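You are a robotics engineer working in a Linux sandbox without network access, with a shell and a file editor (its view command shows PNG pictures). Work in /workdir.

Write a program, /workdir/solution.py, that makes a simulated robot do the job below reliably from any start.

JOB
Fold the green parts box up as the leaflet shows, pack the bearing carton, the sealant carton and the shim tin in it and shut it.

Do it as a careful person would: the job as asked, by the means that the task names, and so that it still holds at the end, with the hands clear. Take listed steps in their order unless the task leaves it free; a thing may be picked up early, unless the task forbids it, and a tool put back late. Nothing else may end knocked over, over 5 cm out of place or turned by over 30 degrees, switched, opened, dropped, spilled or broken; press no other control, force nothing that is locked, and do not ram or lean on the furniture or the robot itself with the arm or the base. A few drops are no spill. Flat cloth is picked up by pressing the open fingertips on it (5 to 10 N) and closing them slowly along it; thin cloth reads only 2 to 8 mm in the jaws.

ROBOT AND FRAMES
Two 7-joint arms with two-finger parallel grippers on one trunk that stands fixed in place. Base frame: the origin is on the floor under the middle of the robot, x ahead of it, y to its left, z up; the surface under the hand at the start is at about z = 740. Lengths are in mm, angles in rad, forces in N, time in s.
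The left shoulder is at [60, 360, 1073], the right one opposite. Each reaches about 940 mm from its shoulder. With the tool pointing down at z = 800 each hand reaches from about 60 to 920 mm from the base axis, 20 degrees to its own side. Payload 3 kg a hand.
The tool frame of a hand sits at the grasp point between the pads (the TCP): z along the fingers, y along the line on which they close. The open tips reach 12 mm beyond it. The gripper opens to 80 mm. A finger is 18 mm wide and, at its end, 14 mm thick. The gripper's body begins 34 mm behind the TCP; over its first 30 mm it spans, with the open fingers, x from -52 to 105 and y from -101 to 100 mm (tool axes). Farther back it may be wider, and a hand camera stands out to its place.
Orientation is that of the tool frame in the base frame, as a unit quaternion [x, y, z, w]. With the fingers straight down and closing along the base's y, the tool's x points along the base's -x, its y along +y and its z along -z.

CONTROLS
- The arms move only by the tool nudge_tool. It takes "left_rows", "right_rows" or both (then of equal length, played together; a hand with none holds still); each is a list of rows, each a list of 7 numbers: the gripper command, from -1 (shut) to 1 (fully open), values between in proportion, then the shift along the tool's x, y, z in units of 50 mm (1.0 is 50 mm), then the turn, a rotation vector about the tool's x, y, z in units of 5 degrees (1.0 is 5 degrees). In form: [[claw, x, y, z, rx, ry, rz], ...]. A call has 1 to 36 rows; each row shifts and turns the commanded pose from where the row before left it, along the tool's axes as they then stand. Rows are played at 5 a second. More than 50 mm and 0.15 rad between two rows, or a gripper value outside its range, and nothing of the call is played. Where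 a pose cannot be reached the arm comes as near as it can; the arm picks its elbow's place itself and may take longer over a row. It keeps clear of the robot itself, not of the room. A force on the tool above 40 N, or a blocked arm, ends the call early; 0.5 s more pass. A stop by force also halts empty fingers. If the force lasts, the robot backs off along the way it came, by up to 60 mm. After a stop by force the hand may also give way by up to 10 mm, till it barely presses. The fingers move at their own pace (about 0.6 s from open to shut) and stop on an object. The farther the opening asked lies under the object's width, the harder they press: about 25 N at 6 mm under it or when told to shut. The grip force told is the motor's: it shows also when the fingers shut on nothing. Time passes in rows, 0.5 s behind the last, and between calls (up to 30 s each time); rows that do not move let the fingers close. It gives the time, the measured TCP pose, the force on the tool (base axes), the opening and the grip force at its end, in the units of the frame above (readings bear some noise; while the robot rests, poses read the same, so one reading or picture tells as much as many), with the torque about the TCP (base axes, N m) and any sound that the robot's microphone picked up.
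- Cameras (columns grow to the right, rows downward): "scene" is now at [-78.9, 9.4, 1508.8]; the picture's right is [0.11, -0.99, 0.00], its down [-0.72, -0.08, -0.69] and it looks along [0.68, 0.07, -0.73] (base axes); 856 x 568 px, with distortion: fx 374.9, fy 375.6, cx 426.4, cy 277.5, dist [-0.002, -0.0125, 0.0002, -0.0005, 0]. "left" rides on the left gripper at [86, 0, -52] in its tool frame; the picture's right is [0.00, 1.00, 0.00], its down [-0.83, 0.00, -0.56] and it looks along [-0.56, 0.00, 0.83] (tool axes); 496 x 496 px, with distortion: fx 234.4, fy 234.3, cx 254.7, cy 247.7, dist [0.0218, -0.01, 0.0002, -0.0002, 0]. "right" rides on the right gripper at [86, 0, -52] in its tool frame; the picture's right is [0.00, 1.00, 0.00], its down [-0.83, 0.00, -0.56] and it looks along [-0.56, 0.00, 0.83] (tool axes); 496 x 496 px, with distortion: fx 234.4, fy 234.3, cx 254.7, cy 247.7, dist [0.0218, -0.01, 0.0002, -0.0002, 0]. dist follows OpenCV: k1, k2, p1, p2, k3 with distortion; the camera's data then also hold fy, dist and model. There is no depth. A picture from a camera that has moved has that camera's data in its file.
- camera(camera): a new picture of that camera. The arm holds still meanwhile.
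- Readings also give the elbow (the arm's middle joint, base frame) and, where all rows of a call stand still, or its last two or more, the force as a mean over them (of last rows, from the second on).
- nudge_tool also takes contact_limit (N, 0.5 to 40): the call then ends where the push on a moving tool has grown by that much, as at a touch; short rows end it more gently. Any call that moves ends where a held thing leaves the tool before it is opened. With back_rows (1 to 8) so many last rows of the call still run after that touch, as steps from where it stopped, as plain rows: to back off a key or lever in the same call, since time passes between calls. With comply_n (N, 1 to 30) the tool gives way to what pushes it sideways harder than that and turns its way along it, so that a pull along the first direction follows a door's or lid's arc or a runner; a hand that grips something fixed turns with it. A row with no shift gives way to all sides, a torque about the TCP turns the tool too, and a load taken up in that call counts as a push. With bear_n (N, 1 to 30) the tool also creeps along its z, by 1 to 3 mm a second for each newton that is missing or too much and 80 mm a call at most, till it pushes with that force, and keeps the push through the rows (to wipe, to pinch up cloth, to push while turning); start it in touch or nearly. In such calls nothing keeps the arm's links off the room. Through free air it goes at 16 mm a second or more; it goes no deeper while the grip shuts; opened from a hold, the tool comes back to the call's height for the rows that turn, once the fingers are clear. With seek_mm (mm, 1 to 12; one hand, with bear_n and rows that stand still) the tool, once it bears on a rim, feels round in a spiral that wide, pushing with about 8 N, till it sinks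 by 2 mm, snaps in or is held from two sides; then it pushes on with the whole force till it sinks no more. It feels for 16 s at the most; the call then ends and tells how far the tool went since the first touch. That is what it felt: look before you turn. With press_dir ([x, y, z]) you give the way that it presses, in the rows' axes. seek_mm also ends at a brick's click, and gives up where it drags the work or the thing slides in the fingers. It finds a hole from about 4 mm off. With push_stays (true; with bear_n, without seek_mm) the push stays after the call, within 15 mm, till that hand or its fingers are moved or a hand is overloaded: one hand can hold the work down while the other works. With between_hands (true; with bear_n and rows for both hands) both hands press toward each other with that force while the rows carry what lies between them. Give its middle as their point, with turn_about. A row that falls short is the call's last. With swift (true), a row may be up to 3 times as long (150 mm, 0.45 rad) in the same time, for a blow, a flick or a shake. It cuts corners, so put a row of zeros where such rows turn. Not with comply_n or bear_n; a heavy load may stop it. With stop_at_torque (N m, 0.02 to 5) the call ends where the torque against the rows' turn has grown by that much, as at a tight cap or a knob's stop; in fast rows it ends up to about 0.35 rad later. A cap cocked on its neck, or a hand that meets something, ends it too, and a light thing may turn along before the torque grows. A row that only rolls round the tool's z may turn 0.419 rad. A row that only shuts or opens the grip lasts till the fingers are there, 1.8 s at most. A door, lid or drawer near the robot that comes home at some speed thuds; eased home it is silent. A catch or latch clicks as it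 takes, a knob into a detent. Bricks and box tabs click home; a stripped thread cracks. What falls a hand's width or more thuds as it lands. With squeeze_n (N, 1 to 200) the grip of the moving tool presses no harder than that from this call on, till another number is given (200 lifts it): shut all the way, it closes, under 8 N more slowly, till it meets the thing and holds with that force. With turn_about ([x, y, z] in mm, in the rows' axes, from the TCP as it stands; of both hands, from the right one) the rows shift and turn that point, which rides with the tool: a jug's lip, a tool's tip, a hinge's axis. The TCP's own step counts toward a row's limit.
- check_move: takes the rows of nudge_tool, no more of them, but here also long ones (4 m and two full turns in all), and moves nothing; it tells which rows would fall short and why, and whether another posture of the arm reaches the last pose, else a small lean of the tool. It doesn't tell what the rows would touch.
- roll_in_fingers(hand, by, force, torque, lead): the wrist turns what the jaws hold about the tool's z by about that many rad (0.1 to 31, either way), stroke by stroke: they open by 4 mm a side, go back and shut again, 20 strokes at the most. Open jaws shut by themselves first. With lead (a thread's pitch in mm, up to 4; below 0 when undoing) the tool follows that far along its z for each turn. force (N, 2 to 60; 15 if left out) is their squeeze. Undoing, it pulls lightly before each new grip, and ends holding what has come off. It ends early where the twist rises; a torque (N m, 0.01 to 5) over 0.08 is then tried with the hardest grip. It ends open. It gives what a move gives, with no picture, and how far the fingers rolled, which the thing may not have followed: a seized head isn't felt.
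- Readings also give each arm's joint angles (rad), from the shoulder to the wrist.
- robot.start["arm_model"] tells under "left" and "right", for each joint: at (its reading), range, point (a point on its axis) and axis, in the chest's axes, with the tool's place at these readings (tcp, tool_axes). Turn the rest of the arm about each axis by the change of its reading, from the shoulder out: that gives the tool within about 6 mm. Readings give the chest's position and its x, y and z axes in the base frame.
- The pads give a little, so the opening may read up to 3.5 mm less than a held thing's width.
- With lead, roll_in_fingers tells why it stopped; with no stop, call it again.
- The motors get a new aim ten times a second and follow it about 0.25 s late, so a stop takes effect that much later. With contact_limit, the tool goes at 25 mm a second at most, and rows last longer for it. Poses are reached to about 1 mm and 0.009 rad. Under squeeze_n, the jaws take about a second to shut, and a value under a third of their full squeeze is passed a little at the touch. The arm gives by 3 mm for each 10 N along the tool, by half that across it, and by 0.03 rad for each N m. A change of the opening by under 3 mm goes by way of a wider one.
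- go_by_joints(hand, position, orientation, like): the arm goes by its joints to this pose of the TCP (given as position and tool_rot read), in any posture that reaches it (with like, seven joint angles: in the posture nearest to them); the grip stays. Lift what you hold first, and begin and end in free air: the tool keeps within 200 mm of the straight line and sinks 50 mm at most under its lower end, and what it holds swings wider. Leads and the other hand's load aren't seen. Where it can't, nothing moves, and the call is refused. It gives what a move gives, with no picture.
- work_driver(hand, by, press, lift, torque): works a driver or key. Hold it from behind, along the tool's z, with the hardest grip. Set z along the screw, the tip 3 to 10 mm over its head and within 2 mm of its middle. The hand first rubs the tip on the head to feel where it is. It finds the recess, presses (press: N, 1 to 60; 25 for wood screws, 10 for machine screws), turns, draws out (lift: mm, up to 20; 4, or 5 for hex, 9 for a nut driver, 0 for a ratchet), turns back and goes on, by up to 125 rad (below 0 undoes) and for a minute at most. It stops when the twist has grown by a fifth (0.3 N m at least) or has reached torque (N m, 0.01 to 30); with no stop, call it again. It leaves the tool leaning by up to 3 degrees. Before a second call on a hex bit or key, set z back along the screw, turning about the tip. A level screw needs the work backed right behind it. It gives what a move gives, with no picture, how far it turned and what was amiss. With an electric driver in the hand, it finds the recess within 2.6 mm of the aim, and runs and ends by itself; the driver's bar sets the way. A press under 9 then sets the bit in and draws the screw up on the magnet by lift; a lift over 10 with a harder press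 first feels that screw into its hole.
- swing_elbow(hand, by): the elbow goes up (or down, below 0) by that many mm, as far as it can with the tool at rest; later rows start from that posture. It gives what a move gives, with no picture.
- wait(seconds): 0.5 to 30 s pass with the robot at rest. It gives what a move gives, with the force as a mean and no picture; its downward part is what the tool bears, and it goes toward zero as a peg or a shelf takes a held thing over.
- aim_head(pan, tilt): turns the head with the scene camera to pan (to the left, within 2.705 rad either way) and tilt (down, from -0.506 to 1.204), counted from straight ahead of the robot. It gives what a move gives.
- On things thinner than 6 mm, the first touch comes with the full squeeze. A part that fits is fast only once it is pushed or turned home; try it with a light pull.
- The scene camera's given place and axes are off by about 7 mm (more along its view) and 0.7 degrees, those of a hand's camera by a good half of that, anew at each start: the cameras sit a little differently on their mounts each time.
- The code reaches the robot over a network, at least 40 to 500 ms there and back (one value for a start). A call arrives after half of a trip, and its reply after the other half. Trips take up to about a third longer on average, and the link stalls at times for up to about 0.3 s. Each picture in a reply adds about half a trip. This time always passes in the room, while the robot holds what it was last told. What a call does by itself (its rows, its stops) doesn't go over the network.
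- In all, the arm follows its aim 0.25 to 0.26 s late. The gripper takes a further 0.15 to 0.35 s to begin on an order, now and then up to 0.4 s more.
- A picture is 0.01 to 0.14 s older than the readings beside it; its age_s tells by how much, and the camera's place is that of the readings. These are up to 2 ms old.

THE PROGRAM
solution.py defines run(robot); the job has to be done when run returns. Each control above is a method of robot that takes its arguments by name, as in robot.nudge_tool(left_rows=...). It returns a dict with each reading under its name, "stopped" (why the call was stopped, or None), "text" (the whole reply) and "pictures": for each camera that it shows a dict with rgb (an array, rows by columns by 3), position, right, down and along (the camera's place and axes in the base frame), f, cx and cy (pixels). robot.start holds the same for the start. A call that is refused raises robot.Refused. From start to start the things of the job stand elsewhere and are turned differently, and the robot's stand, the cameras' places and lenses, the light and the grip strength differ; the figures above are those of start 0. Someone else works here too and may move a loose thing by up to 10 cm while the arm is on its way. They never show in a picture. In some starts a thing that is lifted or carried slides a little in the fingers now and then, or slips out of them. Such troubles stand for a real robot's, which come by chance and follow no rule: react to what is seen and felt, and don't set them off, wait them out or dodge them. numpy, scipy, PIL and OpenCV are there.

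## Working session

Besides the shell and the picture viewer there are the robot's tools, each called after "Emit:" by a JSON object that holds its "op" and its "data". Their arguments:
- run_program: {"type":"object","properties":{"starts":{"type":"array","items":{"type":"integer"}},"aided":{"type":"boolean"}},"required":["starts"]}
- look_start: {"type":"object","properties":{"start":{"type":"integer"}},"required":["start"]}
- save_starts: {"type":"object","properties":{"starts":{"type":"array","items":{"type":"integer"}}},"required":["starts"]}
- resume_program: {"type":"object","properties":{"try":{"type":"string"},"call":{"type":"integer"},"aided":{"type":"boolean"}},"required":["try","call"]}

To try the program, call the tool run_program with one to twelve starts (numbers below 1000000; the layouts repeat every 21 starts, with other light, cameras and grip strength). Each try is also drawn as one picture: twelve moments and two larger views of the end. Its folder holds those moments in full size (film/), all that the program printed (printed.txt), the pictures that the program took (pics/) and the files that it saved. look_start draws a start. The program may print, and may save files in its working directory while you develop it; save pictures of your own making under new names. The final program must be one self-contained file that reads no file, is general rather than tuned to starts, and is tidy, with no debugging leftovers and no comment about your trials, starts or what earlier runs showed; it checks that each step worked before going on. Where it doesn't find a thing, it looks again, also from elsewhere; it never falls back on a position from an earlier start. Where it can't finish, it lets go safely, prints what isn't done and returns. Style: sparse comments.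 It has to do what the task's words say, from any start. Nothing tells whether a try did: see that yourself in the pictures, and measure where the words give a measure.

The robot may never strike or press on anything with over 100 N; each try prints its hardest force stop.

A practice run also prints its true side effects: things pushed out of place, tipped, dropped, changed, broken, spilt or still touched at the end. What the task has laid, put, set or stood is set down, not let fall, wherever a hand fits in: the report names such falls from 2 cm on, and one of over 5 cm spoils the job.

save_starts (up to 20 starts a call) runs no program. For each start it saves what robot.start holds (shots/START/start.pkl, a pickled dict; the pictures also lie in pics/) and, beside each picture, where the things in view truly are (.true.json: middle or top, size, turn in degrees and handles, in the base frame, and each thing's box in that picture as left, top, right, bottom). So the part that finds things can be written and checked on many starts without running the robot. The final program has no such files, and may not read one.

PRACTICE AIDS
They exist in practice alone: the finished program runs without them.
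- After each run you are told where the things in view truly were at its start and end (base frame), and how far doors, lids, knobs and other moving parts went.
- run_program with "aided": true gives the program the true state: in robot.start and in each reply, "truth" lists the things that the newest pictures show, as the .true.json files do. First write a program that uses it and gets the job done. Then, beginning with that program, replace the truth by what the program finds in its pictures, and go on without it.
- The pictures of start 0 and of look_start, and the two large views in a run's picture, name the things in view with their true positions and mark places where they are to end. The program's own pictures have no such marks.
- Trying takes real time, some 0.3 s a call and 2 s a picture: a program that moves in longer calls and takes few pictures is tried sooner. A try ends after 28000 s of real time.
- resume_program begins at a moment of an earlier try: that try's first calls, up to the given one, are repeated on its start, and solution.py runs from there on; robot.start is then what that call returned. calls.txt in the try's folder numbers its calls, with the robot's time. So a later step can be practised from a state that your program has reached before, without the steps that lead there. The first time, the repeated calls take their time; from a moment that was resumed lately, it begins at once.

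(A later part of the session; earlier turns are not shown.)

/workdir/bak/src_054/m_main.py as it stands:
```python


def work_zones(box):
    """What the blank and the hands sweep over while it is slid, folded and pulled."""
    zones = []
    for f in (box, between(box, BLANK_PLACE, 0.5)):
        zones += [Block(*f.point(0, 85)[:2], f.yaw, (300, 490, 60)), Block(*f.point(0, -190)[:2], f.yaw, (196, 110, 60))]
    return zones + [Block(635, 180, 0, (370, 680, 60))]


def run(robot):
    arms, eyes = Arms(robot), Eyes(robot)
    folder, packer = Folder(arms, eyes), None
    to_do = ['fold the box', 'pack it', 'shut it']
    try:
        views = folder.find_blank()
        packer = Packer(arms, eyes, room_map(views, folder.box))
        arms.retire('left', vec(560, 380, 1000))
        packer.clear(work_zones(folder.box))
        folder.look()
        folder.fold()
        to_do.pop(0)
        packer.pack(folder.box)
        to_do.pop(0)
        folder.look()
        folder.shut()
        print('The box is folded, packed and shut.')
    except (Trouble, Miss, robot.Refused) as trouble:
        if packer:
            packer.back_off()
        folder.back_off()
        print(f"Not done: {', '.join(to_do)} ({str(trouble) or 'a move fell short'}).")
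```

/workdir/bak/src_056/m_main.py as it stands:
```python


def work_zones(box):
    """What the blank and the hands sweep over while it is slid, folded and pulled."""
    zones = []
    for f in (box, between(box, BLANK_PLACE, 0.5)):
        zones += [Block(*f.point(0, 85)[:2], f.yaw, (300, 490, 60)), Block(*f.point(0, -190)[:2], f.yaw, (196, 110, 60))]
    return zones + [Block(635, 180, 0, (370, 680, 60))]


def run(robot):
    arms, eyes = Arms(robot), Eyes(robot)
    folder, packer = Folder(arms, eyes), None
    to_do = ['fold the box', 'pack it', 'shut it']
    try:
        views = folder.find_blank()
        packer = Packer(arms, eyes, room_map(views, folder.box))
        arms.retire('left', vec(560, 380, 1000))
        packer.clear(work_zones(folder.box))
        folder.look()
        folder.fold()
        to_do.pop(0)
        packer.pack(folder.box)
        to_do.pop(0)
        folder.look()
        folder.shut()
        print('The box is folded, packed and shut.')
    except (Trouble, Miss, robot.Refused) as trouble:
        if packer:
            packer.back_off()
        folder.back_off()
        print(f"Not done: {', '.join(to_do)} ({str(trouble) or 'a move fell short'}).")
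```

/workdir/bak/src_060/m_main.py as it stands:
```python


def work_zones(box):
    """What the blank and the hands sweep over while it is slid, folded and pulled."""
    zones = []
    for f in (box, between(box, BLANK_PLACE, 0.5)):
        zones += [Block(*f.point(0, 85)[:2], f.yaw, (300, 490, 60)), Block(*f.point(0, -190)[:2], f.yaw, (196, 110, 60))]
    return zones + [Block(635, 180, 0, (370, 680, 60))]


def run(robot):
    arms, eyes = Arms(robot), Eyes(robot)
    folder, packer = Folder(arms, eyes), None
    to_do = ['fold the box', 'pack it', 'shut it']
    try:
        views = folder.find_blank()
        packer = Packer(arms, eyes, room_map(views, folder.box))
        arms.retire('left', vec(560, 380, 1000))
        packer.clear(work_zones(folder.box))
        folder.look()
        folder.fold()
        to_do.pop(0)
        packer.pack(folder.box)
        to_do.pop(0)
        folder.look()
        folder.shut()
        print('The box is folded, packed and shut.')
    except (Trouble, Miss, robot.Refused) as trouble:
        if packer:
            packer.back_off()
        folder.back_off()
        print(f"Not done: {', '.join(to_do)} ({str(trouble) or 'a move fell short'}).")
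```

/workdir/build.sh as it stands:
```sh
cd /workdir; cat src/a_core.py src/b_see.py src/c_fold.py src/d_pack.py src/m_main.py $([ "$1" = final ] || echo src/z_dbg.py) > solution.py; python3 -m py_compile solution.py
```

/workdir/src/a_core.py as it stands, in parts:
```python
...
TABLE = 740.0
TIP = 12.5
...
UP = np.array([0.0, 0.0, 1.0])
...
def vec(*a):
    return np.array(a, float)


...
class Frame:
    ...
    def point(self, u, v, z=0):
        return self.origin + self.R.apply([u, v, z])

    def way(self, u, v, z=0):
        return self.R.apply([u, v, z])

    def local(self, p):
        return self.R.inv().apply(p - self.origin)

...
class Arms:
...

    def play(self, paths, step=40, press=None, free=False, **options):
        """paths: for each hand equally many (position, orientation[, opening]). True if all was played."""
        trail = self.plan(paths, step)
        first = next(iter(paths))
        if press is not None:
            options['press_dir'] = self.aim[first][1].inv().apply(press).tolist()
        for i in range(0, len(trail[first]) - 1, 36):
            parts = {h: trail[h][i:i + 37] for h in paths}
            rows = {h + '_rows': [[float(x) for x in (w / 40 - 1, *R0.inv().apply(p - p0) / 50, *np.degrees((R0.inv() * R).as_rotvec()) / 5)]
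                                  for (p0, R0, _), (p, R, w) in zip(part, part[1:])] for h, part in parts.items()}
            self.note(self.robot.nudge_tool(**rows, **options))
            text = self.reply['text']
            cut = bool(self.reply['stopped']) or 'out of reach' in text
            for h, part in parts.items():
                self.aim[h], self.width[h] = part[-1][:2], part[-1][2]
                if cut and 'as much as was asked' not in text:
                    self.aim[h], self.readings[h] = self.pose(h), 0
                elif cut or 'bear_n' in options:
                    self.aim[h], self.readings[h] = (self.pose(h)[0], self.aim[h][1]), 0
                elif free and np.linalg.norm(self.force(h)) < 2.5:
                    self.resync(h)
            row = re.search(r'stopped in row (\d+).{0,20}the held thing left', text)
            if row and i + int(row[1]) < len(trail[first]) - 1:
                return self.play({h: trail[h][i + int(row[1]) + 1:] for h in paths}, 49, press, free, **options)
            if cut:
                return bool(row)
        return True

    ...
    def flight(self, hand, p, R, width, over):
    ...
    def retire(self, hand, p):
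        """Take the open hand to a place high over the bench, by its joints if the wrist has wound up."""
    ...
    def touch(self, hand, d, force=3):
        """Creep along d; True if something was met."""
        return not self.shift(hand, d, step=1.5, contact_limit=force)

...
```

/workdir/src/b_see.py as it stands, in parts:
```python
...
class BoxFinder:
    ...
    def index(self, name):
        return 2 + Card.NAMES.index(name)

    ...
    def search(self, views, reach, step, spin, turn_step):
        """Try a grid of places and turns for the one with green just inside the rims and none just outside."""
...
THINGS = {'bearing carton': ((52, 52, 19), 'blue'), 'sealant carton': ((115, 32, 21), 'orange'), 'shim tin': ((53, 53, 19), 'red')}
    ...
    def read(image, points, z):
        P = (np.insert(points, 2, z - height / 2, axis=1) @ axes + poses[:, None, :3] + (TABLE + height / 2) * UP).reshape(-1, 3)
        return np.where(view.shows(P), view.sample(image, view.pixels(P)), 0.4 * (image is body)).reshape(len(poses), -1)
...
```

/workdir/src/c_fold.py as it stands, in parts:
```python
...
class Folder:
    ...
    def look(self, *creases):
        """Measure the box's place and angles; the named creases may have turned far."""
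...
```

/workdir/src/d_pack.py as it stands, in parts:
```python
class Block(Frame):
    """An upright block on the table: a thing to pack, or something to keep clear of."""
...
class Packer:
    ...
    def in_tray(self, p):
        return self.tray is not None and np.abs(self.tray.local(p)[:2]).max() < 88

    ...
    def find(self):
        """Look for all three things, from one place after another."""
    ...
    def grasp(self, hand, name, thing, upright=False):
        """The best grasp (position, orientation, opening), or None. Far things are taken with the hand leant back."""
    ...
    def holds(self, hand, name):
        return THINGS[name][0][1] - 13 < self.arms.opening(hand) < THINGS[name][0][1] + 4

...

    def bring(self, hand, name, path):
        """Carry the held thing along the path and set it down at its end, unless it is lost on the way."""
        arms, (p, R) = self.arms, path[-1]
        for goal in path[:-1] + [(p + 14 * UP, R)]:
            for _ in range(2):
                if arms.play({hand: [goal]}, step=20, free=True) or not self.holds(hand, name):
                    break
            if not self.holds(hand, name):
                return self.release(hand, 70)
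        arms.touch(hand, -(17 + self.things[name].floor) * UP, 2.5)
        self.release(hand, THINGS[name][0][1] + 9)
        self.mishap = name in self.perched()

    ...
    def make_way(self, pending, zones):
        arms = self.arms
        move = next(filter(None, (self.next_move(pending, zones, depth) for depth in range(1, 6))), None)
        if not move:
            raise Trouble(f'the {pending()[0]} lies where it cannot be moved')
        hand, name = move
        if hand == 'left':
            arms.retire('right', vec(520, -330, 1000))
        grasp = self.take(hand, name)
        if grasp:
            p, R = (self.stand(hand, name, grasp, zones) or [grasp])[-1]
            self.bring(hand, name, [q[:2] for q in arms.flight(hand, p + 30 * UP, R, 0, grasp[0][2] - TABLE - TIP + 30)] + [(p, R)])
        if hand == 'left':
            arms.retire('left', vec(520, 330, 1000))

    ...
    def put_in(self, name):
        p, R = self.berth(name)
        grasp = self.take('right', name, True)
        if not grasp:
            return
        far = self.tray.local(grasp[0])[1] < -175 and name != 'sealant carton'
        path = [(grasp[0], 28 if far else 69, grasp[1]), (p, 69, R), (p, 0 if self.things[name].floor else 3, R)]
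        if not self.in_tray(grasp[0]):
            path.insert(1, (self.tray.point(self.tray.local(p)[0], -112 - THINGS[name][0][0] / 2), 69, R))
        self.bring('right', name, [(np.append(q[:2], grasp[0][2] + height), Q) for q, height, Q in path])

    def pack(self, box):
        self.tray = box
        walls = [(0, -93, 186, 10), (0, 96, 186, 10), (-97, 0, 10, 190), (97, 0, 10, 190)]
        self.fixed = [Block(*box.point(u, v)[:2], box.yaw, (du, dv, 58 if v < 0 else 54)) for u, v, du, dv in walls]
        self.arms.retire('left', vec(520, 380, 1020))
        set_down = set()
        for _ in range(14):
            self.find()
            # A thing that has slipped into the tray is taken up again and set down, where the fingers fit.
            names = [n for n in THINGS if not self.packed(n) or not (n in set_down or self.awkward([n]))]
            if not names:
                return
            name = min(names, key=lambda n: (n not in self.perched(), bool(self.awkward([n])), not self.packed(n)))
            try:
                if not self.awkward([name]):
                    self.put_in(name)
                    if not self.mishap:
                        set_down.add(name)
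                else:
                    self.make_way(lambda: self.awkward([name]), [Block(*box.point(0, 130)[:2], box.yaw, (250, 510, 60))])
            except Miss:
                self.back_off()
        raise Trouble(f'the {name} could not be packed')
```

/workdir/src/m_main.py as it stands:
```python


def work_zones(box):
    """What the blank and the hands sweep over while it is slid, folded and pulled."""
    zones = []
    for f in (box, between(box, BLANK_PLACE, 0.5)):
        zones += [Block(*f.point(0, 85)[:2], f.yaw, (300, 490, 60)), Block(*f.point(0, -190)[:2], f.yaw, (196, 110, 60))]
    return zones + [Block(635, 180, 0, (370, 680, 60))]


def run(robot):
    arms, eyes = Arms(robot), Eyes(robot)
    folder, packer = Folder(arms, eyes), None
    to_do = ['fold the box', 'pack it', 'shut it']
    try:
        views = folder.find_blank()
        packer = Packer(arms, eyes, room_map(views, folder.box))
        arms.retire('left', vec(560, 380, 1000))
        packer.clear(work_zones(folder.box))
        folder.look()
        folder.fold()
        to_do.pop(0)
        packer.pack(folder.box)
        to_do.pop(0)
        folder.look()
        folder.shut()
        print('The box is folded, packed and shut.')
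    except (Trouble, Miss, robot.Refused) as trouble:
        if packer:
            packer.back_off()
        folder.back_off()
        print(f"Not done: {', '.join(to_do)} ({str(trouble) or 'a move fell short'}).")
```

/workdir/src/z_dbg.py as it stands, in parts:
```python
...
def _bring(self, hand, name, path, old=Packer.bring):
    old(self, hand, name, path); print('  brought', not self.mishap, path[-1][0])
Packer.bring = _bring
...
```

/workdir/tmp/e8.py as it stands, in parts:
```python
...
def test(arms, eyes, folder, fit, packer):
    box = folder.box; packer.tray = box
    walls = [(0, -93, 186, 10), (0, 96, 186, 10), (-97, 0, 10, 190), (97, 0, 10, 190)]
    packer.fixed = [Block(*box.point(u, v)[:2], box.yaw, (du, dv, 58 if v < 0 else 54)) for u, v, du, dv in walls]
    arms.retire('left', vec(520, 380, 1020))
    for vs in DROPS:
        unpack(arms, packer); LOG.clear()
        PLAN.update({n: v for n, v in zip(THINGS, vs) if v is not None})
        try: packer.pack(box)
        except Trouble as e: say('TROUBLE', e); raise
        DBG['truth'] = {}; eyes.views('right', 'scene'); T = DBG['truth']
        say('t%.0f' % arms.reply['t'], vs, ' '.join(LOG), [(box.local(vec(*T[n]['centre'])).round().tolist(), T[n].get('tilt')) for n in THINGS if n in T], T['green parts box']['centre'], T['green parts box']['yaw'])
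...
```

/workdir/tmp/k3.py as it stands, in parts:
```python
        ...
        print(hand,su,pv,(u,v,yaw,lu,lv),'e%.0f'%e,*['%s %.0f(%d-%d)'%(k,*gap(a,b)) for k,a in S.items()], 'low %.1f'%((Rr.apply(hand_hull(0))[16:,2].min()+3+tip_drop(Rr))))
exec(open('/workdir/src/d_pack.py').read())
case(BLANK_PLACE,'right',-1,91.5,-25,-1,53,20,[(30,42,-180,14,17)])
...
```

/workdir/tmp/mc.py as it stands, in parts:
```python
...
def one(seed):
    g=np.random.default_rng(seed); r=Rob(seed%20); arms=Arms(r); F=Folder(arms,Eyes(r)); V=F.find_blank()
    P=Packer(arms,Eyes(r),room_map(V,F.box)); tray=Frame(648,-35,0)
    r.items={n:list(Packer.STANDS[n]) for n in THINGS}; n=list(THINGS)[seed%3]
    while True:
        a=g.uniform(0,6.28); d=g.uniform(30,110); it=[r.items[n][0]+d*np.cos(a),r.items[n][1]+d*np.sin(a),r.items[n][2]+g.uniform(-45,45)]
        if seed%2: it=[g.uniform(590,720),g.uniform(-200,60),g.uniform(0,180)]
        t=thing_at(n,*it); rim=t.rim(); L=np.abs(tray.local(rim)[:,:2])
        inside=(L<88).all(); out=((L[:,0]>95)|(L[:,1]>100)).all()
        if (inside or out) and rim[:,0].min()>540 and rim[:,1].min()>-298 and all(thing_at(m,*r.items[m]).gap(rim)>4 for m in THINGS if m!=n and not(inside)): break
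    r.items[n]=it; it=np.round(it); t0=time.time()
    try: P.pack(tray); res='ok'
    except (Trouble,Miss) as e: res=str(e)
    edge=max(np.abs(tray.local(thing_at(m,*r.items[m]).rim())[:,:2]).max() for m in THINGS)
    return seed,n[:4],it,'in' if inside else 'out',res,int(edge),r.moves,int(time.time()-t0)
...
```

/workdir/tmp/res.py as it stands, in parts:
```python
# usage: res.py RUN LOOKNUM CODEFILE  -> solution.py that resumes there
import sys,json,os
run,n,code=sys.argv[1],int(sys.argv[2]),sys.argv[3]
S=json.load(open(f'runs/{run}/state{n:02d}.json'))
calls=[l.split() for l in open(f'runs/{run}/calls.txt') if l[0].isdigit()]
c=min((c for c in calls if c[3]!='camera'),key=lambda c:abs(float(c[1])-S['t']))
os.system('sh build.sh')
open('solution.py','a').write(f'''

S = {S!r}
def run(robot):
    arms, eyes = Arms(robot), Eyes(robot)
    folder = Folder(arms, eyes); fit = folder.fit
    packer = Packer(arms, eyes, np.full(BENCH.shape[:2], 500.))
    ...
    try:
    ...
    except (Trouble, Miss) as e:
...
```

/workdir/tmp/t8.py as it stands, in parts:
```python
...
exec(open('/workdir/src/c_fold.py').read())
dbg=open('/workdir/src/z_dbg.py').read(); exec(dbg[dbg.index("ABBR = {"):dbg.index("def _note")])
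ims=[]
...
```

```bash
cd /workdir; grep -v unseen runs/064_start18/dbg.txt | cut -c1-130 | sed -n '7,200p' | grep -v 'survey.*, 0)$'; tail -12 runs/064_start18/dbg.txt
```

```text
t1373 take bear right [ 623.3 -239.9  760.5] lean [-0. -0.] 52.1
  t1381 DROP bear -120 (array([ -27. , -142.6,   26. ]), 86.0, 90)
  survey bear True [ 608.5 -166.2   26.9  117.7] ([606.0, -176.0, 766.0], 86.0, 90)
t1448 take bear right None 64.0
  survey bear True [ 609.9 -166.7   27.6  128.3] ([606.0, -176.0, 766.0], 79.0, 90)
t1524 take bear right None 75.7
  survey bear True [ 632.3 -187.1   31.4  -18.1] ([639.0, -185.0, 766.0], -168.0, 90)
t1597 take bear right None 76.1
t1657 take shim right [ 792.1 -239.7  760.5] lean [-0. -0.] 52.4
  t1665 DROP shim -120 (array([ -29. , -123.7,    9. ]), 9.0, 0)
t1726 take bear right [ 661.4 -194.4  763.5] lean [-1.4 -8.9] 52.1
  brought True [ 624.  -240.   763.5]
t1798 take bear right [ 621.1 -235.   760.5] lean [-0. -0.] 51.7
  brought True [613.2  -2.5 763.5]
t1874 take seal right [ 708.4 -229.1  760.5] lean [-0. -0.] 31.5
  t1882 DROP seal -120 (array([  34.5, -131.3,   39. ]), -91.0, 32)
  off sealant carton [ 11.8   0.8 -12.4]
  survey seal True [ 667.8 -167.8   31.1   87.8] ([668.0, -168.0, 779.0], -91.0, 32)
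t1945 take seal right [ 667.8 -167.8  791.6] lean [-0. -0.] 31.6
  brought False [680.5 -36.1 791.6]
t2024 take seal right [679.5 -25.  763.5] lean [-0. -0.] 31.4
  brought True [680.5 -36.1 763.5]
t2097 take shim right [ 605.2 -156.1  757.9] lean [ -0. -10.] 52.3
  brought True [ 792.  -243.   757.9]
t2132 take shim right [ 792.9 -239.9  760.5] lean [-0. -0.] 52.7
  brought True [609.7 -68.4 763.5]
t2150 (-120, -120, -120) be+ be- be- be- sh+ be+ be+ se+ se+ se+ sh+ sh+ [([-33.0, 27.0, 12.0], 0), ([37.0, -4.0, 13.0], 0), ([-30
t2177 take shim right [608.3 -69.3 763.5] lean [-0. -0.] 52.8
  brought True [ 792.  -240.   760.5]
t2215 take seal right [675.  -39.6 763.5] lean [-0. -0.] 31.5
  brought True [ 708.  -228.   760.5]
t2248 take bear right [608.5  -4.8 763.5] lean [-0. -0.] 51.7
  brought True [ 624.  -240.   760.5]
t2280 take bear right [ 620.8 -236.6  760.5] lean [-0. -0.] 51.6
  t2287 DROP bear -80 (array([-29. , -85.6,  67. ]), 177.0, 12)
  survey bear True [ 607.  -120.    60.9   87.7] ([607.0, -119.0, 807.0], 177.0, 12)
t2353 take bear right [ 607.  -120.   821.4] lean [-0. -0.] 51.8
  brought False [613.2  -2.5 821.4]
t2435 take bear right [611.6   1.9 763.5] lean [-0. -0.] 51.8
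  brought True [613.2  -2.5 763.5]
t2466 take seal right [ 707.7 -227.8  760.5] lean [-0. -0.] 31.5
  t2474 DROP seal -60 (array([ 42.3, -51.8,  48. ]), -90.0, 40)
  off sealant carton [24.3 -7.8 25.9]
  survey seal True [681.2 -90.5  36.8  91. ] ([680.0, -89.0, 788.0], -90.0, 40)
t2543 take seal right [681.2 -90.5 797.3] lean [-0. -0.] 31.4
  brought False [680.5 -36.1 797.3]
t2620 take seal right [680.2 -40.2 763.5] lean [-0. -0.] 31.5
  brought True [680.5 -36.1 763.5]
t2651 take shim right [ 793.4 -239.8  760.5] lean [-0. -0.] 52.2
  t2660 DROP shim -80 (array([-29.9, -67.7,  30. ]), 0.0, 90)
  survey shim False [ 793.4 -239.8    0.     0. ] ([607.0, -101.0, 770.0], 0.0, 90)
  off shim tin [-138.3 -110.4    0. ]
t2717 take shim right None 80.2
  survey shim False [ 468.7 -211.4    0.     0. ] ([607.0, -101.0, 770.0], 0.0, 90)
TROUBLE the shim tin was not found
ENDED Trouble('the shim tin was not found')
  unseen shim tin 0.00 [607.0, -101.0, 770.0]
  unseen shim tin 0.00 [607.0, -101.0, 770.0]
  unseen shim tin 0.00 [607.0, -101.0, 770.0]
  unseen shim tin 0.52 [607.0, -101.0, 770.0]
  unseen shim tin 0.00 [607.0, -101.0, 770.0]
  unseen shim tin 0.00 [607.0, -101.0, 770.0]
  unseen shim tin 0.00 [607.0, -101.0, 770.0]
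  unseen shim tin 0.00 [607.0, -101.0, 770.0]
  unseen shim tin 0.00 [607.0, -101.0, 770.0]
  unseen shim tin 0.52 [607.0, -101.0, 770.0]
TROUBLE the shim tin was not found
ENDED Trouble('the shim tin was not found')
```

```bash
cd /workdir; ls runs/064_start18/pics/*.png | tail -8; python3 - <<'EOF'
import glob,cv2,numpy as np
P=sorted(glob.glob('/workdir/runs/064_start18/pics/*right.png'),key=lambda p:int(p.split('/')[-1].split('_')[0]))[-5:-1]
cv2.imwrite('/workdir/tmp/m.png',np.vstack([np.hstack([cv2.imread(p) for p in P[:2]]),np.hstack([cv2.imread(p) for p in P[2:]])]))
EOF
```

```text
runs/064_start18/pics/975_right.png
runs/064_start18/pics/976_scene.png
runs/064_start18/pics/989_right.png
runs/064_start18/pics/991_right.png
runs/064_start18/pics/993_right.png
runs/064_start18/pics/995_right.png
runs/064_start18/pics/997_right.png
runs/064_start18/pics/998_scene.png
```

View /workdir/tmp/m.png

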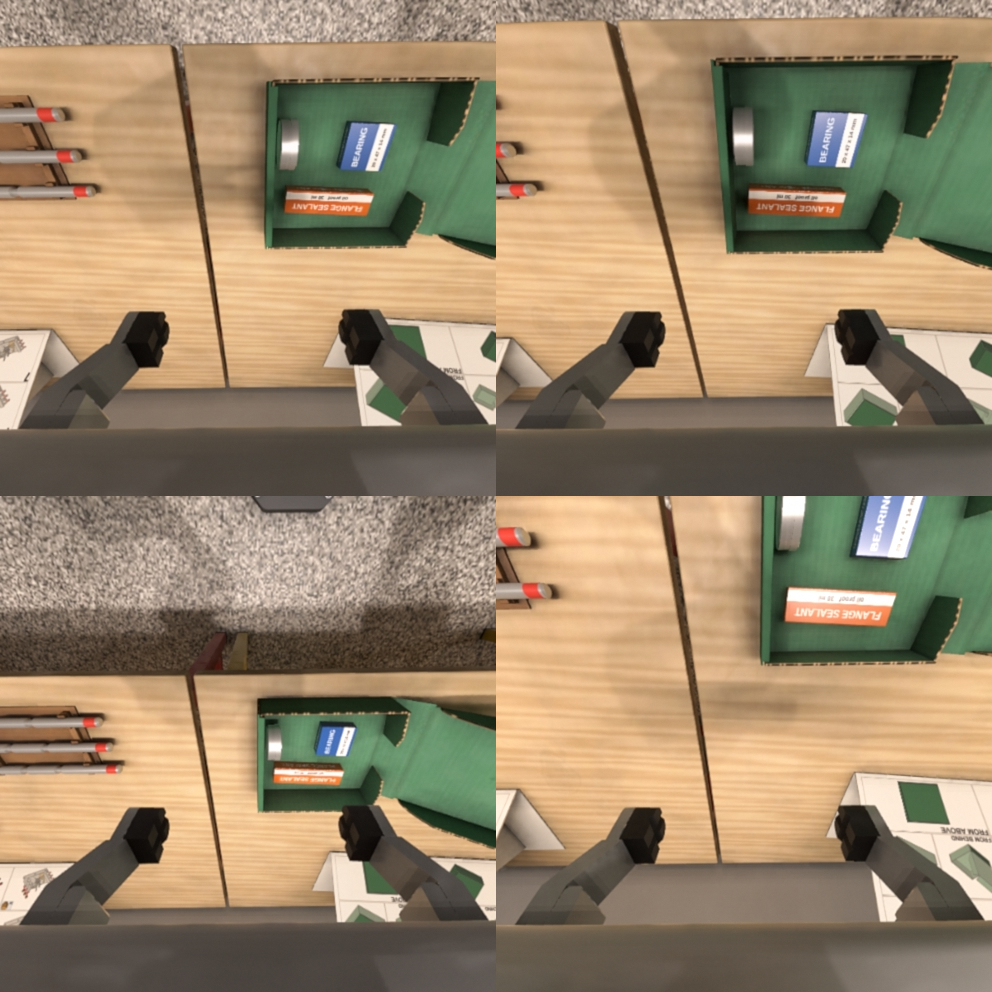

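```bash
cd /workdir; python3 - <<'EOF'
p='src/d_pack.py'; s=open(p).read()
def rep(a,b):
    global s
    assert s.count(a)==1,(a,s.count(a)); s=s.replace(a,b)
rep("""    def pack(self, box):
        self.tray = box
        walls = [(0, -93, 186, 10), (0, 96, 186, 10), (-97, 0, 10, 190), (97, 0, 10, 190)]
        self.fixed = [Block(*box.point(u, v)[:2], box.yaw, (du, dv, 58 if v < 0 else 54)) for u, v, du, dv in walls]
        self.arms.retire('left', vec(520, 380, 1020))
        set_down = set()
        for _ in range(14):
            self.find()
""","""    def pack(self, folder):
        walls = [(0, -93, 186, 10), (0, 96, 186, 10), (-97, 0, 10, 190), (97, 0, 10, 190)]
        set_down = set()
        for _ in range(14):
            if self.mishap:
                folder.look()
            box = self.tray = folder.box
            self.fixed = [Block(*box.point(u, v)[:2], box.yaw, (du, dv, 58 if v < 0 else 54)) for u, v, du, dv in walls]
            self.arms.retire('left', vec(520, 380, 1020))
            self.find()
""")
open(p,'w').write(s)
p='src/m_main.py'; s=open(p).read()
rep("packer.pack(folder.box)","packer.pack(folder)")
open(p,'w').write(s)
p='tmp/mc.py'; s=open(p).read()
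rep("try: P.pack(tray)","F.fit.state[:3]=648,-35,0\n    try: P.pack(F)")
open(p,'w').write(s)
p='tmp/e8.py'; s=open(p).read()
rep("packer.pack(box)","packer.pack(folder)")
s=s[:s.index('DROPS = ')]+"DROPS = [(-105, -105, -150), (-93, -80, -40)]\n"
open(p,'w').write(s)
EOF
python3 tmp/mock.py 3 8; python3 tmp/mc.py 0 100; python3 tmp/res.py 049_start18 3 tmp/e8.py
```

```text
3 The box is folded, packed and shut.
    298 875 9s ['ra0', 'ri35', 'ra0', 'ra0', 'ri0'] []
8 The box is folded, packed and shut.
    314 911 8s ['ri0', 'ra0', 'ra0', 'ri0', 'ra5', 'ra0'] []
13 seal [ 624. -180.  170.] out the sealant carton lies where it cannot be moved 170 ['ra0', 'ri0'] 2
35 shim [708.  11.  29.] in ok 86 ['ra0', 'ra0'] 2
37 seal [672. -96. 179.] in ok 81 ['ra0', 'ri0'] 1
41 shim [698.  21.  63.] in ok 82 ['ra0', 'ra0'] 2
45 bear [696. -67. 140.] in ok 84 ['ra0', 'S', 'S', 'S', 'ri0', 'S', 'S', 'S'] 3
55 seal [716. -47.  91.] in ok 85 ['ra0', 'ri0'] 0
58 seal [ 759. -145.   59.] out the sealant carton lies where it cannot be moved 167 ['ra0', 'ri0'] 2
69 bear [686. -76. 147.] in there is no room left for the shim tin 231 ['ra0', 'S', 'S', 'S'] 6
71 shim [595.  10.  68.] in there is no room left for the sealant carton 250 ['ra0'] 4
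79 seal [ 664. -105.    1.] in ok 86 ['S', 'S', 'S', 'ra0', 'S', 'S', 'S', 'ri0', 'S', 'S', 'S'] 0
91 seal [628.  17. 163.] in ok 84 ['ra0', 'ri0', 'S', 'S', 'S'] 1
100 bad 4 tmax 6
049_start18 ['478', '1244.6', 's', 'nudge_tool']
```

Emit:
{"op": "resume_program", "data": {"try": "049_start18", "call": 478, "aided": true}}

```text
start 18: the program ran to its end; ended at 3081 s after 644 calls; force stops 0; side effects: sb shims was dropped, not set down; shim tin was let fall 6 cm into its place; picture: runs/065_start18/film.png
truly, at the start (base frame, mm): green parts box middle [662.0, 396.0, 741.0], turned -1.0 degrees; bearing carton middle [882.0, -38.0, 749.0], turned 172.0 degrees; green parts box inside top [662.0, 397.0, 743.0], turned -1.0 degrees; sealant carton middle [604.0, -45.0, 750.0], turned -19.0 degrees; shim tin middle [777.0, 24.0, 749.0], turned -44.0 degrees; green parts box left front ear middle [543.0, 275.0, 741.0], turned to -0.0 degrees (shut 90.0, open 0.0); green parts box left side middle [544.0, 397.0, 741.0], turned to 0.0 degrees (shut 90.0, open 0.0); green parts box front wall middle [661.0, 272.0, 741.0], turned to -0.0 degrees (shut 90.0, open 0.0); green parts box wall top middle [660.0, 243.0, 741.0], turned to -0.0 degrees (shut 90.0, open 0.0); green parts box left back ear middle [546.0, 520.0, 741.0], turned to 0.0 degrees (shut 90.0, open 0.0); green parts box inner wall middle [660.0, 213.0, 741.0], turned to -0.0 degrees (shut 90.0, open 0.0); green parts box back wall middle [664.0, 519.0, 741.0], turned to -0.0 degrees (shut 90.0, open 0.0); green parts box right front ear middle [779.0, 271.0, 741.0], turned to -0.0 degrees (shut 90.0, open 0.0); green parts box right side middle [781.0, 394.0, 741.0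], turned to 0.0 degrees (shut 90.0, open 0.0)
truly, at the end (base frame, mm): green parts box middle [639.0, -32.0, 741.0], turned -5.0 degrees; bearing carton middle [613.0, -1.0, 752.0], turned -95.0 degrees; green parts box inside top [639.0, -30.0, 743.0], turned -5.0 degrees; sealant carton middle [680.0, -38.0, 753.0], turned -95.0 degrees; shim tin middle [607.0, -67.0, 752.0], turned 52.0 degrees; green parts box wall top middle [631.0, -125.0, 795.0], turned to 78.3 degrees (shut 90.0, open 0.0); green parts box lid flap middle [663.0, 270.0, 887.0], turned to 43.8 degrees (shut 90.0, open 0.0); green parts box inner wall middle [632.0, -121.0, 770.0], turned to 100.8 degrees (shut 90.0, open 0.0); green parts box front wall middle [631.0, -128.0, 768.0], turned to 89.6 degrees (shut 90.0, open 0.0); green parts box right side middle [731.0, -39.0, 768.0], turned to 88.6 degrees (shut 90.0, open 0.0); green parts box left lid wing middle [568.0, 186.0, 837.0], turned to 87.1 degrees (shut 90.0, open 0.0); green parts box left side middle [547.0, -25.0, 768.0], turned to 89.3 degrees (shut 90.0, open 0.0); green parts box lid middle [656.0, 187.0, 817.0], turned to -0.2 degrees (shut 90.0, open 0.0); green parts box right back ear middle [709.0, 59.0, 769.0], turned to 83.6 degrees (shut 90.0, open 0.0); green parts box left back ear middle [584.0, 69.0, 768.0], turned to 84.3 degrees (shut 90.0, open 0.0); green parts box back wall middle [648.0, 87.0, 756.0], turned to 31.8 degrees (shut 90.0, open 0.0)
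truly, parts that move: green parts box left front ear turns from 90 (shut) to 0 (open) degrees: -0 at the start, -0 to 89.6 on the way, 89.6 at the end; green parts box left side turns from 90 (shut) to 0 (open) degrees: 0 at the start, 0 to 89.3 on the way, 89.3 at the end; green parts box front wall turns from 90 (shut) to 0 (open) degrees: -0 at the start, -0 to 89.6 on the way, 89.6 at the end; green parts box wall top turns from 90 (shut) to 0 (open) degrees: -0 at the start, -0 to 78.4 on the way, 78.3 at the end; green parts box left back ear turns from 90 (shut) to 0 (open) degrees: 0 at the start, 0 to 84.5 on the way, 84.3 at the end; green parts box inner wall turns from 90 (shut) to 0 (open) degrees: -0 at the start, -0 to 100.8 on the way, 100.8 at the end; green parts box back wall turns from 90 (shut) to 0 (open) degrees: -0 at the start, -0 to 32.8 on the way, 31.8 at the end; green parts box right front ear turns from 90 (shut) to 0 (open) degrees: -0 at the start, -0 to 89.9 on the way, 89.7 at the end
  t1380 DROP bear -105 (array([ -28.3, -116.7,   26. ]), 87.0, 90)
  t1832 DROP seal -105 (array([  40.4, -115.3,   51. ]), -93.0, 50)
  t2036 DROP shim -150 (array([   9.2, -153.3,    9. ]), 4.0, 0)
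t2127 (-105, -105, -150) be+ be+ be- be+ be- be+ se+ se+ se+ sh+ sh+ [([-27.0, 30.0, 12.0], 180), ([42.0, -1.0, 13.0], 0), ([-29.0, -38.0, 12.0], 0)] [641.0, -35.0, 741.0] -3.0
  t2266 DROP bear -93 (array([ -29.7, -118.3,   26. ]), 177.0, 90)
  t2774 DROP seal -80 (array([ 40.8, -75.6,  54. ]), -95.0, 51)
  t2951 DROP shim -40 (array([-28.3, -44.2,  12. ]), 42.0, 0)
t3077 (-93, -80, -40) be+ be- be- be- be+ be- be+ se+ se+ sh+ sh+ se+ [([-29.0, 33.0, 12.0], 0), ([40.0, -1.0, 13.0], 0), ([-32.0, -34.0, 12.0], 0)] [639.0, -32.0, 741.0] -5.0
```

```bash
cd /workdir; grep -v unseen runs/065_start18/dbg.txt | cut -c1-140 | sed -n '7,200p' | grep -v 'survey.*, 0)$' | tail -75
```

```text
t1549 take bear right None 76.3
t1555 L3 q0.86 [641.  -34.6  -3.1] err [ 0.   0.4 -0.1] 
  off bearing carton [  3.8 -12.3   9.3]
  survey bear True [ 622.7 -256.1   40.5   13.5] ([626.0, -268.0, 766.0], 90.0, 90)
t1621 take bear right [ 622.7 -256.1  801. ] lean [-0. -0.] 51.5
  brought False [613.8  -2.1 801. ]
t1641 L4 q0.89 [641.  -34.4  -3.1] err [-0.   0.6 -0.1] 
  survey bear True [614.6 -20.   32.2  48.6] ([614.0, -13.0, 769.0], -87.0, 90)
t1718 take bear right None 75.9
t1724 L5 q0.87 [641.8 -34.7  -3. ] err [ 0.8  0.3 -0. ] 
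  survey bear True [658.3 -27.4   3.   47.9] ([658.0, -28.0, 752.0], 139.0, 180)
t1790 take bear right [658.9 -25.7 763.5] lean [-0. -0.] 51.5
  brought True [614.5  -2.2 763.5]
t1824 take seal right [ 704.6 -228.6  760.5] lean [-0. -0.] 31.5
  t1832 DROP seal -105 (array([  40.4, -115.3,   51. ]), -93.0, 50)
t1840 L6 q0.80 [641.6 -34.5  -3.1] err [ 0.6  0.5 -0.1] 
  off sealant carton [ 25.    3.4 -35.2]
  survey bear True [615.   -3.5   3.   -2.9] ([615.0, -4.0, 752.0], 177.0, 180)
  survey seal True [ 676.5 -151.2   40.3   83.3] ([676.0, -152.0, 791.0], -93.0, 50)
t1907 take seal right [ 676.5 -151.2  800.8] lean [-0. -0.] 32.4
  brought False [681.6 -35.7 800.8]
t1927 L7 q0.88 [641.8 -34.4  -3. ] err [0.8 0.6 0. ] 
  survey bear True [616.7  -2.4   3.   -3.5] ([615.0, -4.0, 752.0], 177.0, 180)
t1998 take seal right [682.3  -2.9 763.5] lean [-0. -0.] 31.7
  brought True [681.8 -35.5 763.5]
t2029 take shim right [ 792.5 -239.8  760.5] lean [-0. -0.] 52.3
  t2036 DROP shim -150 (array([   9.2, -153.3,    9. ]), 4.0, 0)
t2044 L8 q0.85 [641.8 -34.4  -2.9] err [0.8 0.6 0.1] 
  survey bear True [616.9  -1.8   3.   -1.7] ([615.0, -4.0, 752.0], 177.0, 180)
t2108 take shim right [ 642.7 -184.9  760.5] lean [-0. -0.] 52.5
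  brought True [611.  -67.8 763.5]
t2127 (-105, -105, -150) be+ be+ be- be+ be- be+ se+ se+ se+ sh+ sh+ [([-27.0, 30.0, 12.0], 180), ([42.0, -1.0, 13.0], 0), ([-29.0, -38.0, 1
t2153 take shim right [610.  -68.  763.5] lean [-0. -0.] 52.5
  brought True [ 792.  -240.   760.5]
t2191 take seal right [681.3 -35.5 763.5] lean [-0. -0.] 31.6
  brought True [ 708.  -228.   760.5]
t2225 take bear right [613.8  -1.6 763.5] lean [-0. -0.] 51.6
  brought True [ 624.  -240.   760.5]
t2258 take bear right [ 623.9 -241.1  760.5] lean [-0. -0.] 51.6
  t2266 DROP bear -93 (array([ -29.7, -118.3,   26. ]), 177.0, 90)
t2274 L9 q0.84 [642.  -34.6  -3. ] err [-0.   0.4 -0. ] 
  survey bear True [ 606.4 -163.3   26.6  111.5] ([606.0, -151.0, 766.0], 177.0, 90)
t2343 take bear right None 64.0
t2350 L10 q0.83 [640.5 -32.6  -3.9] err [0.5 0.4 0.1] 
  survey bear True [ 577.9 -153.9   31.7   37.7] ([579.0, -140.0, 766.0], 171.0, 90)
t2421 take bear right None 75.8
t2428 L11 q0.88 [638.8 -31.5  -4.8] err [-0.2  0.5  0.2] 
  survey bear True [ 552.1 -146.7   30.1   42.5] ([553.0, -135.0, 766.0], 169.0, 90)
t2494 take bear right None 75.7
t2500 L12 q0.86 [639.  -31.3  -4.8] err [-0.   0.7  0.2] 
  survey bear True [ 581.5 -132.9   25.1   78.6] ([579.0, -142.0, 766.0], 174.0, 90)
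t2565 take bear right [ 579.1 -144.6  785.6] lean [-0. -0.] 52.6
  brought False [ 624.  -252.   785.6]
t2586 L13 q0.88 [639.1 -31.3  -4.8] err [0.1 0.7 0.2] 
  survey bear True [ 626.9 -246.1   25.1  122.4] ([624.0, -251.0, 766.0], -176.0, 90)
t2660 take bear right None 75.6
t2666 L14 q0.88 [638.7 -31.3  -4.8] err [-0.3  0.7  0.2] 
t2730 take bear right [ 648.1 -284.   760.5] lean [-0. -0.] 52.0
  brought True [612.4   2.  763.5]
t2765 take seal right [ 708.  -228.   760.5] lean [-0. -0.] 31.6
  t2774 DROP seal -80 (array([ 40.8, -75.6,  54. ]), -95.0, 51)
t2781 L15 q0.80 [638.9 -31.4  -4.9] err [-0.1  0.6  0.1] 
  survey seal True [ 673.8 -111.8   44.9   84.7] ([673.0, -110.0, 794.0], -95.0, 51)
t2860 take seal right [ 673.8 -111.8  813.4] lean [-0. -0.] 31.8
  brought False [678.8 -33.8 813.4]
t2878 L16 q0.83 [638.9 -31.4  -4.8] err [-0.1  0.6  0.2] 
t2942 take shim right [ 792.9 -239.9  760.5] lean [-0. -0.] 52.4
  t2951 DROP shim -40 (array([-28.3, -44.2,  12. ]), 42.0, 0)
t2959 L17 q0.81 [639.1 -31.3  -4.8] err [0.1 0.7 0.2] 
t3025 take shim right [606.6 -69.9 763.5] lean [-0. -0.] 52.3
  brought True [607.2 -63.8 763.5]
  off sealant carton [-0.5  4.7 -0.5]
t3061 take seal right [676.5 -58.3 763.5] lean [-0. -0.] 31.5
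  brought True [679.  -33.7 763.5]
t3077 (-93, -80, -40) be+ be- be- be- be+ be- be+ se+ se+ sh+ sh+ se+ [([-29.0, 33.0, 12.0], 0), ([40.0, -1.0, 13.0], 0), ([-32.0, -34.0, 12
```

```bash
cd /workdir
python3 - <<'EOF'
def rep(a,b):
    global s
    assert s.count(a)==1,(a,s.count(a)); s=s.replace(a,b)
p='src/a_core.py'; s=open(p).read()
rep("free=False, **options):\n        \"\"\"paths","free=False, carrying=False, **options):\n        \"\"\"paths")
rep("row = re.search(","row = not carrying and re.search(")
open(p,'w').write(s)
p='src/d_pack.py'; s=open(p).read()
rep('''    def bring(self, hand, name, path):
        """Carry the held thing along the path and set it down at its end, unless it is lost on the way."""
        arms, (p, R) = self.arms, path[-1]
        for goal in path[:-1] + [(p + 14 * UP, R)]:
            for _ in range(2):
                if arms.play({hand: [goal]}, step=20, free=True) or not self.holds(hand, name):
''','''    def bring(self, hand, name, legs):
        """Carry the held thing leg by leg and set it down 14 mm under the last pose, unless it is lost on the way."""
        arms = self.arms
        for leg in legs:
            for _ in range(2):
                if arms.play({hand: leg}, step=20, free=True, carrying=True) or not self.holds(hand, name):
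''')
rep("""            self.bring(hand, name, [q[:2] for q in arms.flight(hand, p + 30 * UP, R, 0, grasp[0][2] - TABLE - TIP + 30)] + [(p, R)])
""","""            path = arms.flight(hand, p + 14 * UP, R, 0, grasp[0][2] - TABLE - TIP + 30)
            self.bring(hand, name, [path[:1], path[1:-1], path[-1:]])
""")
a=s.index("        far = self.tray.local(grasp[0])"); b=s.index("    def pack(self")
s=s[:a]+'''        (start, Q), (u, v, _), half = grasp, self.tray.local(p), THINGS[name][0][0] / 2
        here, inside = self.tray.local(start), min(v, half - 70)

        def at(v, height):
            return self.tray.point(u, v, here[2] + height), R
        # The thing is carried high only to pass the front wall.
        legs = [[(start + (28 if here[1] < -175 and half < 40 else 69) * UP, Q)], [at(inside, 69), at(inside, 35), at(v, 35), at(v, 17)]]
        if not self.in_tray(start):
            legs.insert(1, [at(-112 - half, 69)])
        self.bring('right', name, legs)

'''+s[b:]
rep("arms.touch(hand, -(17 + self.things[name].floor) * UP, 2.5)","arms.touch(hand, -(18 + self.things[name].floor) * UP, 2.5)")
rep('''set it down 14 mm under the last pose, unless''','''set it down under the last pose, unless''')
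open(p,'w').write(s)
p='src/z_dbg.py'; s=open(p).read()
rep("path[-1][0])","path[-1][-1][0])")
open(p,'w').write(s)
EOF
sed -n '/    def bring/,/    def astray/p;/    def make_way/,/    def clear(/p;/    def put_in/,/    def pack(/p' src/d_pack.py
```

```text
    def bring(self, hand, name, legs):
        """Carry the held thing leg by leg and set it down under the last pose, unless it is lost on the way."""
        arms = self.arms
        for leg in legs:
            for _ in range(2):
                if arms.play({hand: leg}, step=20, free=True, carrying=True) or not self.holds(hand, name):
                    break
            if not self.holds(hand, name):
                return self.release(hand, 70)
        arms.touch(hand, -(18 + self.things[name].floor) * UP, 2.5)
        self.release(hand, THINGS[name][0][1] + 9)
        self.mishap = name in self.perched()

    def astray(self, name, x, y, yaw):
    def make_way(self, pending, zones):
        arms = self.arms
        move = next(filter(None, (self.next_move(pending, zones, depth) for depth in range(1, 6))), None)
        if not move:
            raise Trouble(f'the {pending()[0]} lies where it cannot be moved')
        hand, name = move
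        if hand == 'left':
            arms.retire('right', vec(520, -330, 1000))
        grasp = self.take(hand, name)
        if grasp:
            p, R = (self.stand(hand, name, grasp, zones) or [grasp])[-1]
            path = arms.flight(hand, p + 14 * UP, R, 0, grasp[0][2] - TABLE - TIP + 30)
            self.bring(hand, name, [path[:1], path[1:-1], path[-1:]])
        if hand == 'left':
            arms.retire('left', vec(520, 330, 1000))

    def clear(self, zones):
    def put_in(self, name):
        p, R = self.berth(name)
        grasp = self.take('right', name, True)
        if not grasp:
            return
        (start, Q), (u, v, _), half = grasp, self.tray.local(p), THINGS[name][0][0] / 2
        here, inside = self.tray.local(start), min(v, half - 70)

        def at(v, height):
            return self.tray.point(u, v, here[2] + height), R
        # The thing is carried high only to pass the front wall.
        legs = [[(start + (28 if here[1] < -175 and half < 40 else 69) * UP, Q)], [at(inside, 69), at(inside, 35), at(v, 35), at(v, 17)]]
        if not self.in_tray(start):
            legs.insert(1, [at(-112 - half, 69)])
        self.bring('right', name, legs)

    def pack(self, folder):
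```

```bash
cd /workdir; python3 tmp/mock.py 3 8 16 18; sh build.sh; cp -r src bak/src_066
```

```text
3 The box is folded, packed and shut.
    289 866 8s ['ra0', 'ri35', 'ra0', 'ra0', 'ri0'] []
8 The box is folded, packed and shut.
    302 899 5s ['ri0', 'ra0', 'ra0', 'ri0', 'ra5', 'ra0'] []
16 The box is folded, packed and shut.
    302 896 4s ['ri20', 'ra0', 'ra0', 'ri0', 'ra5', 'ra0'] []
18 The box is folded, packed and shut.
    301 898 10s ['ra0', 'ra40', 'ri10', 'ra0', 'ra0', 'ri0'] []
```

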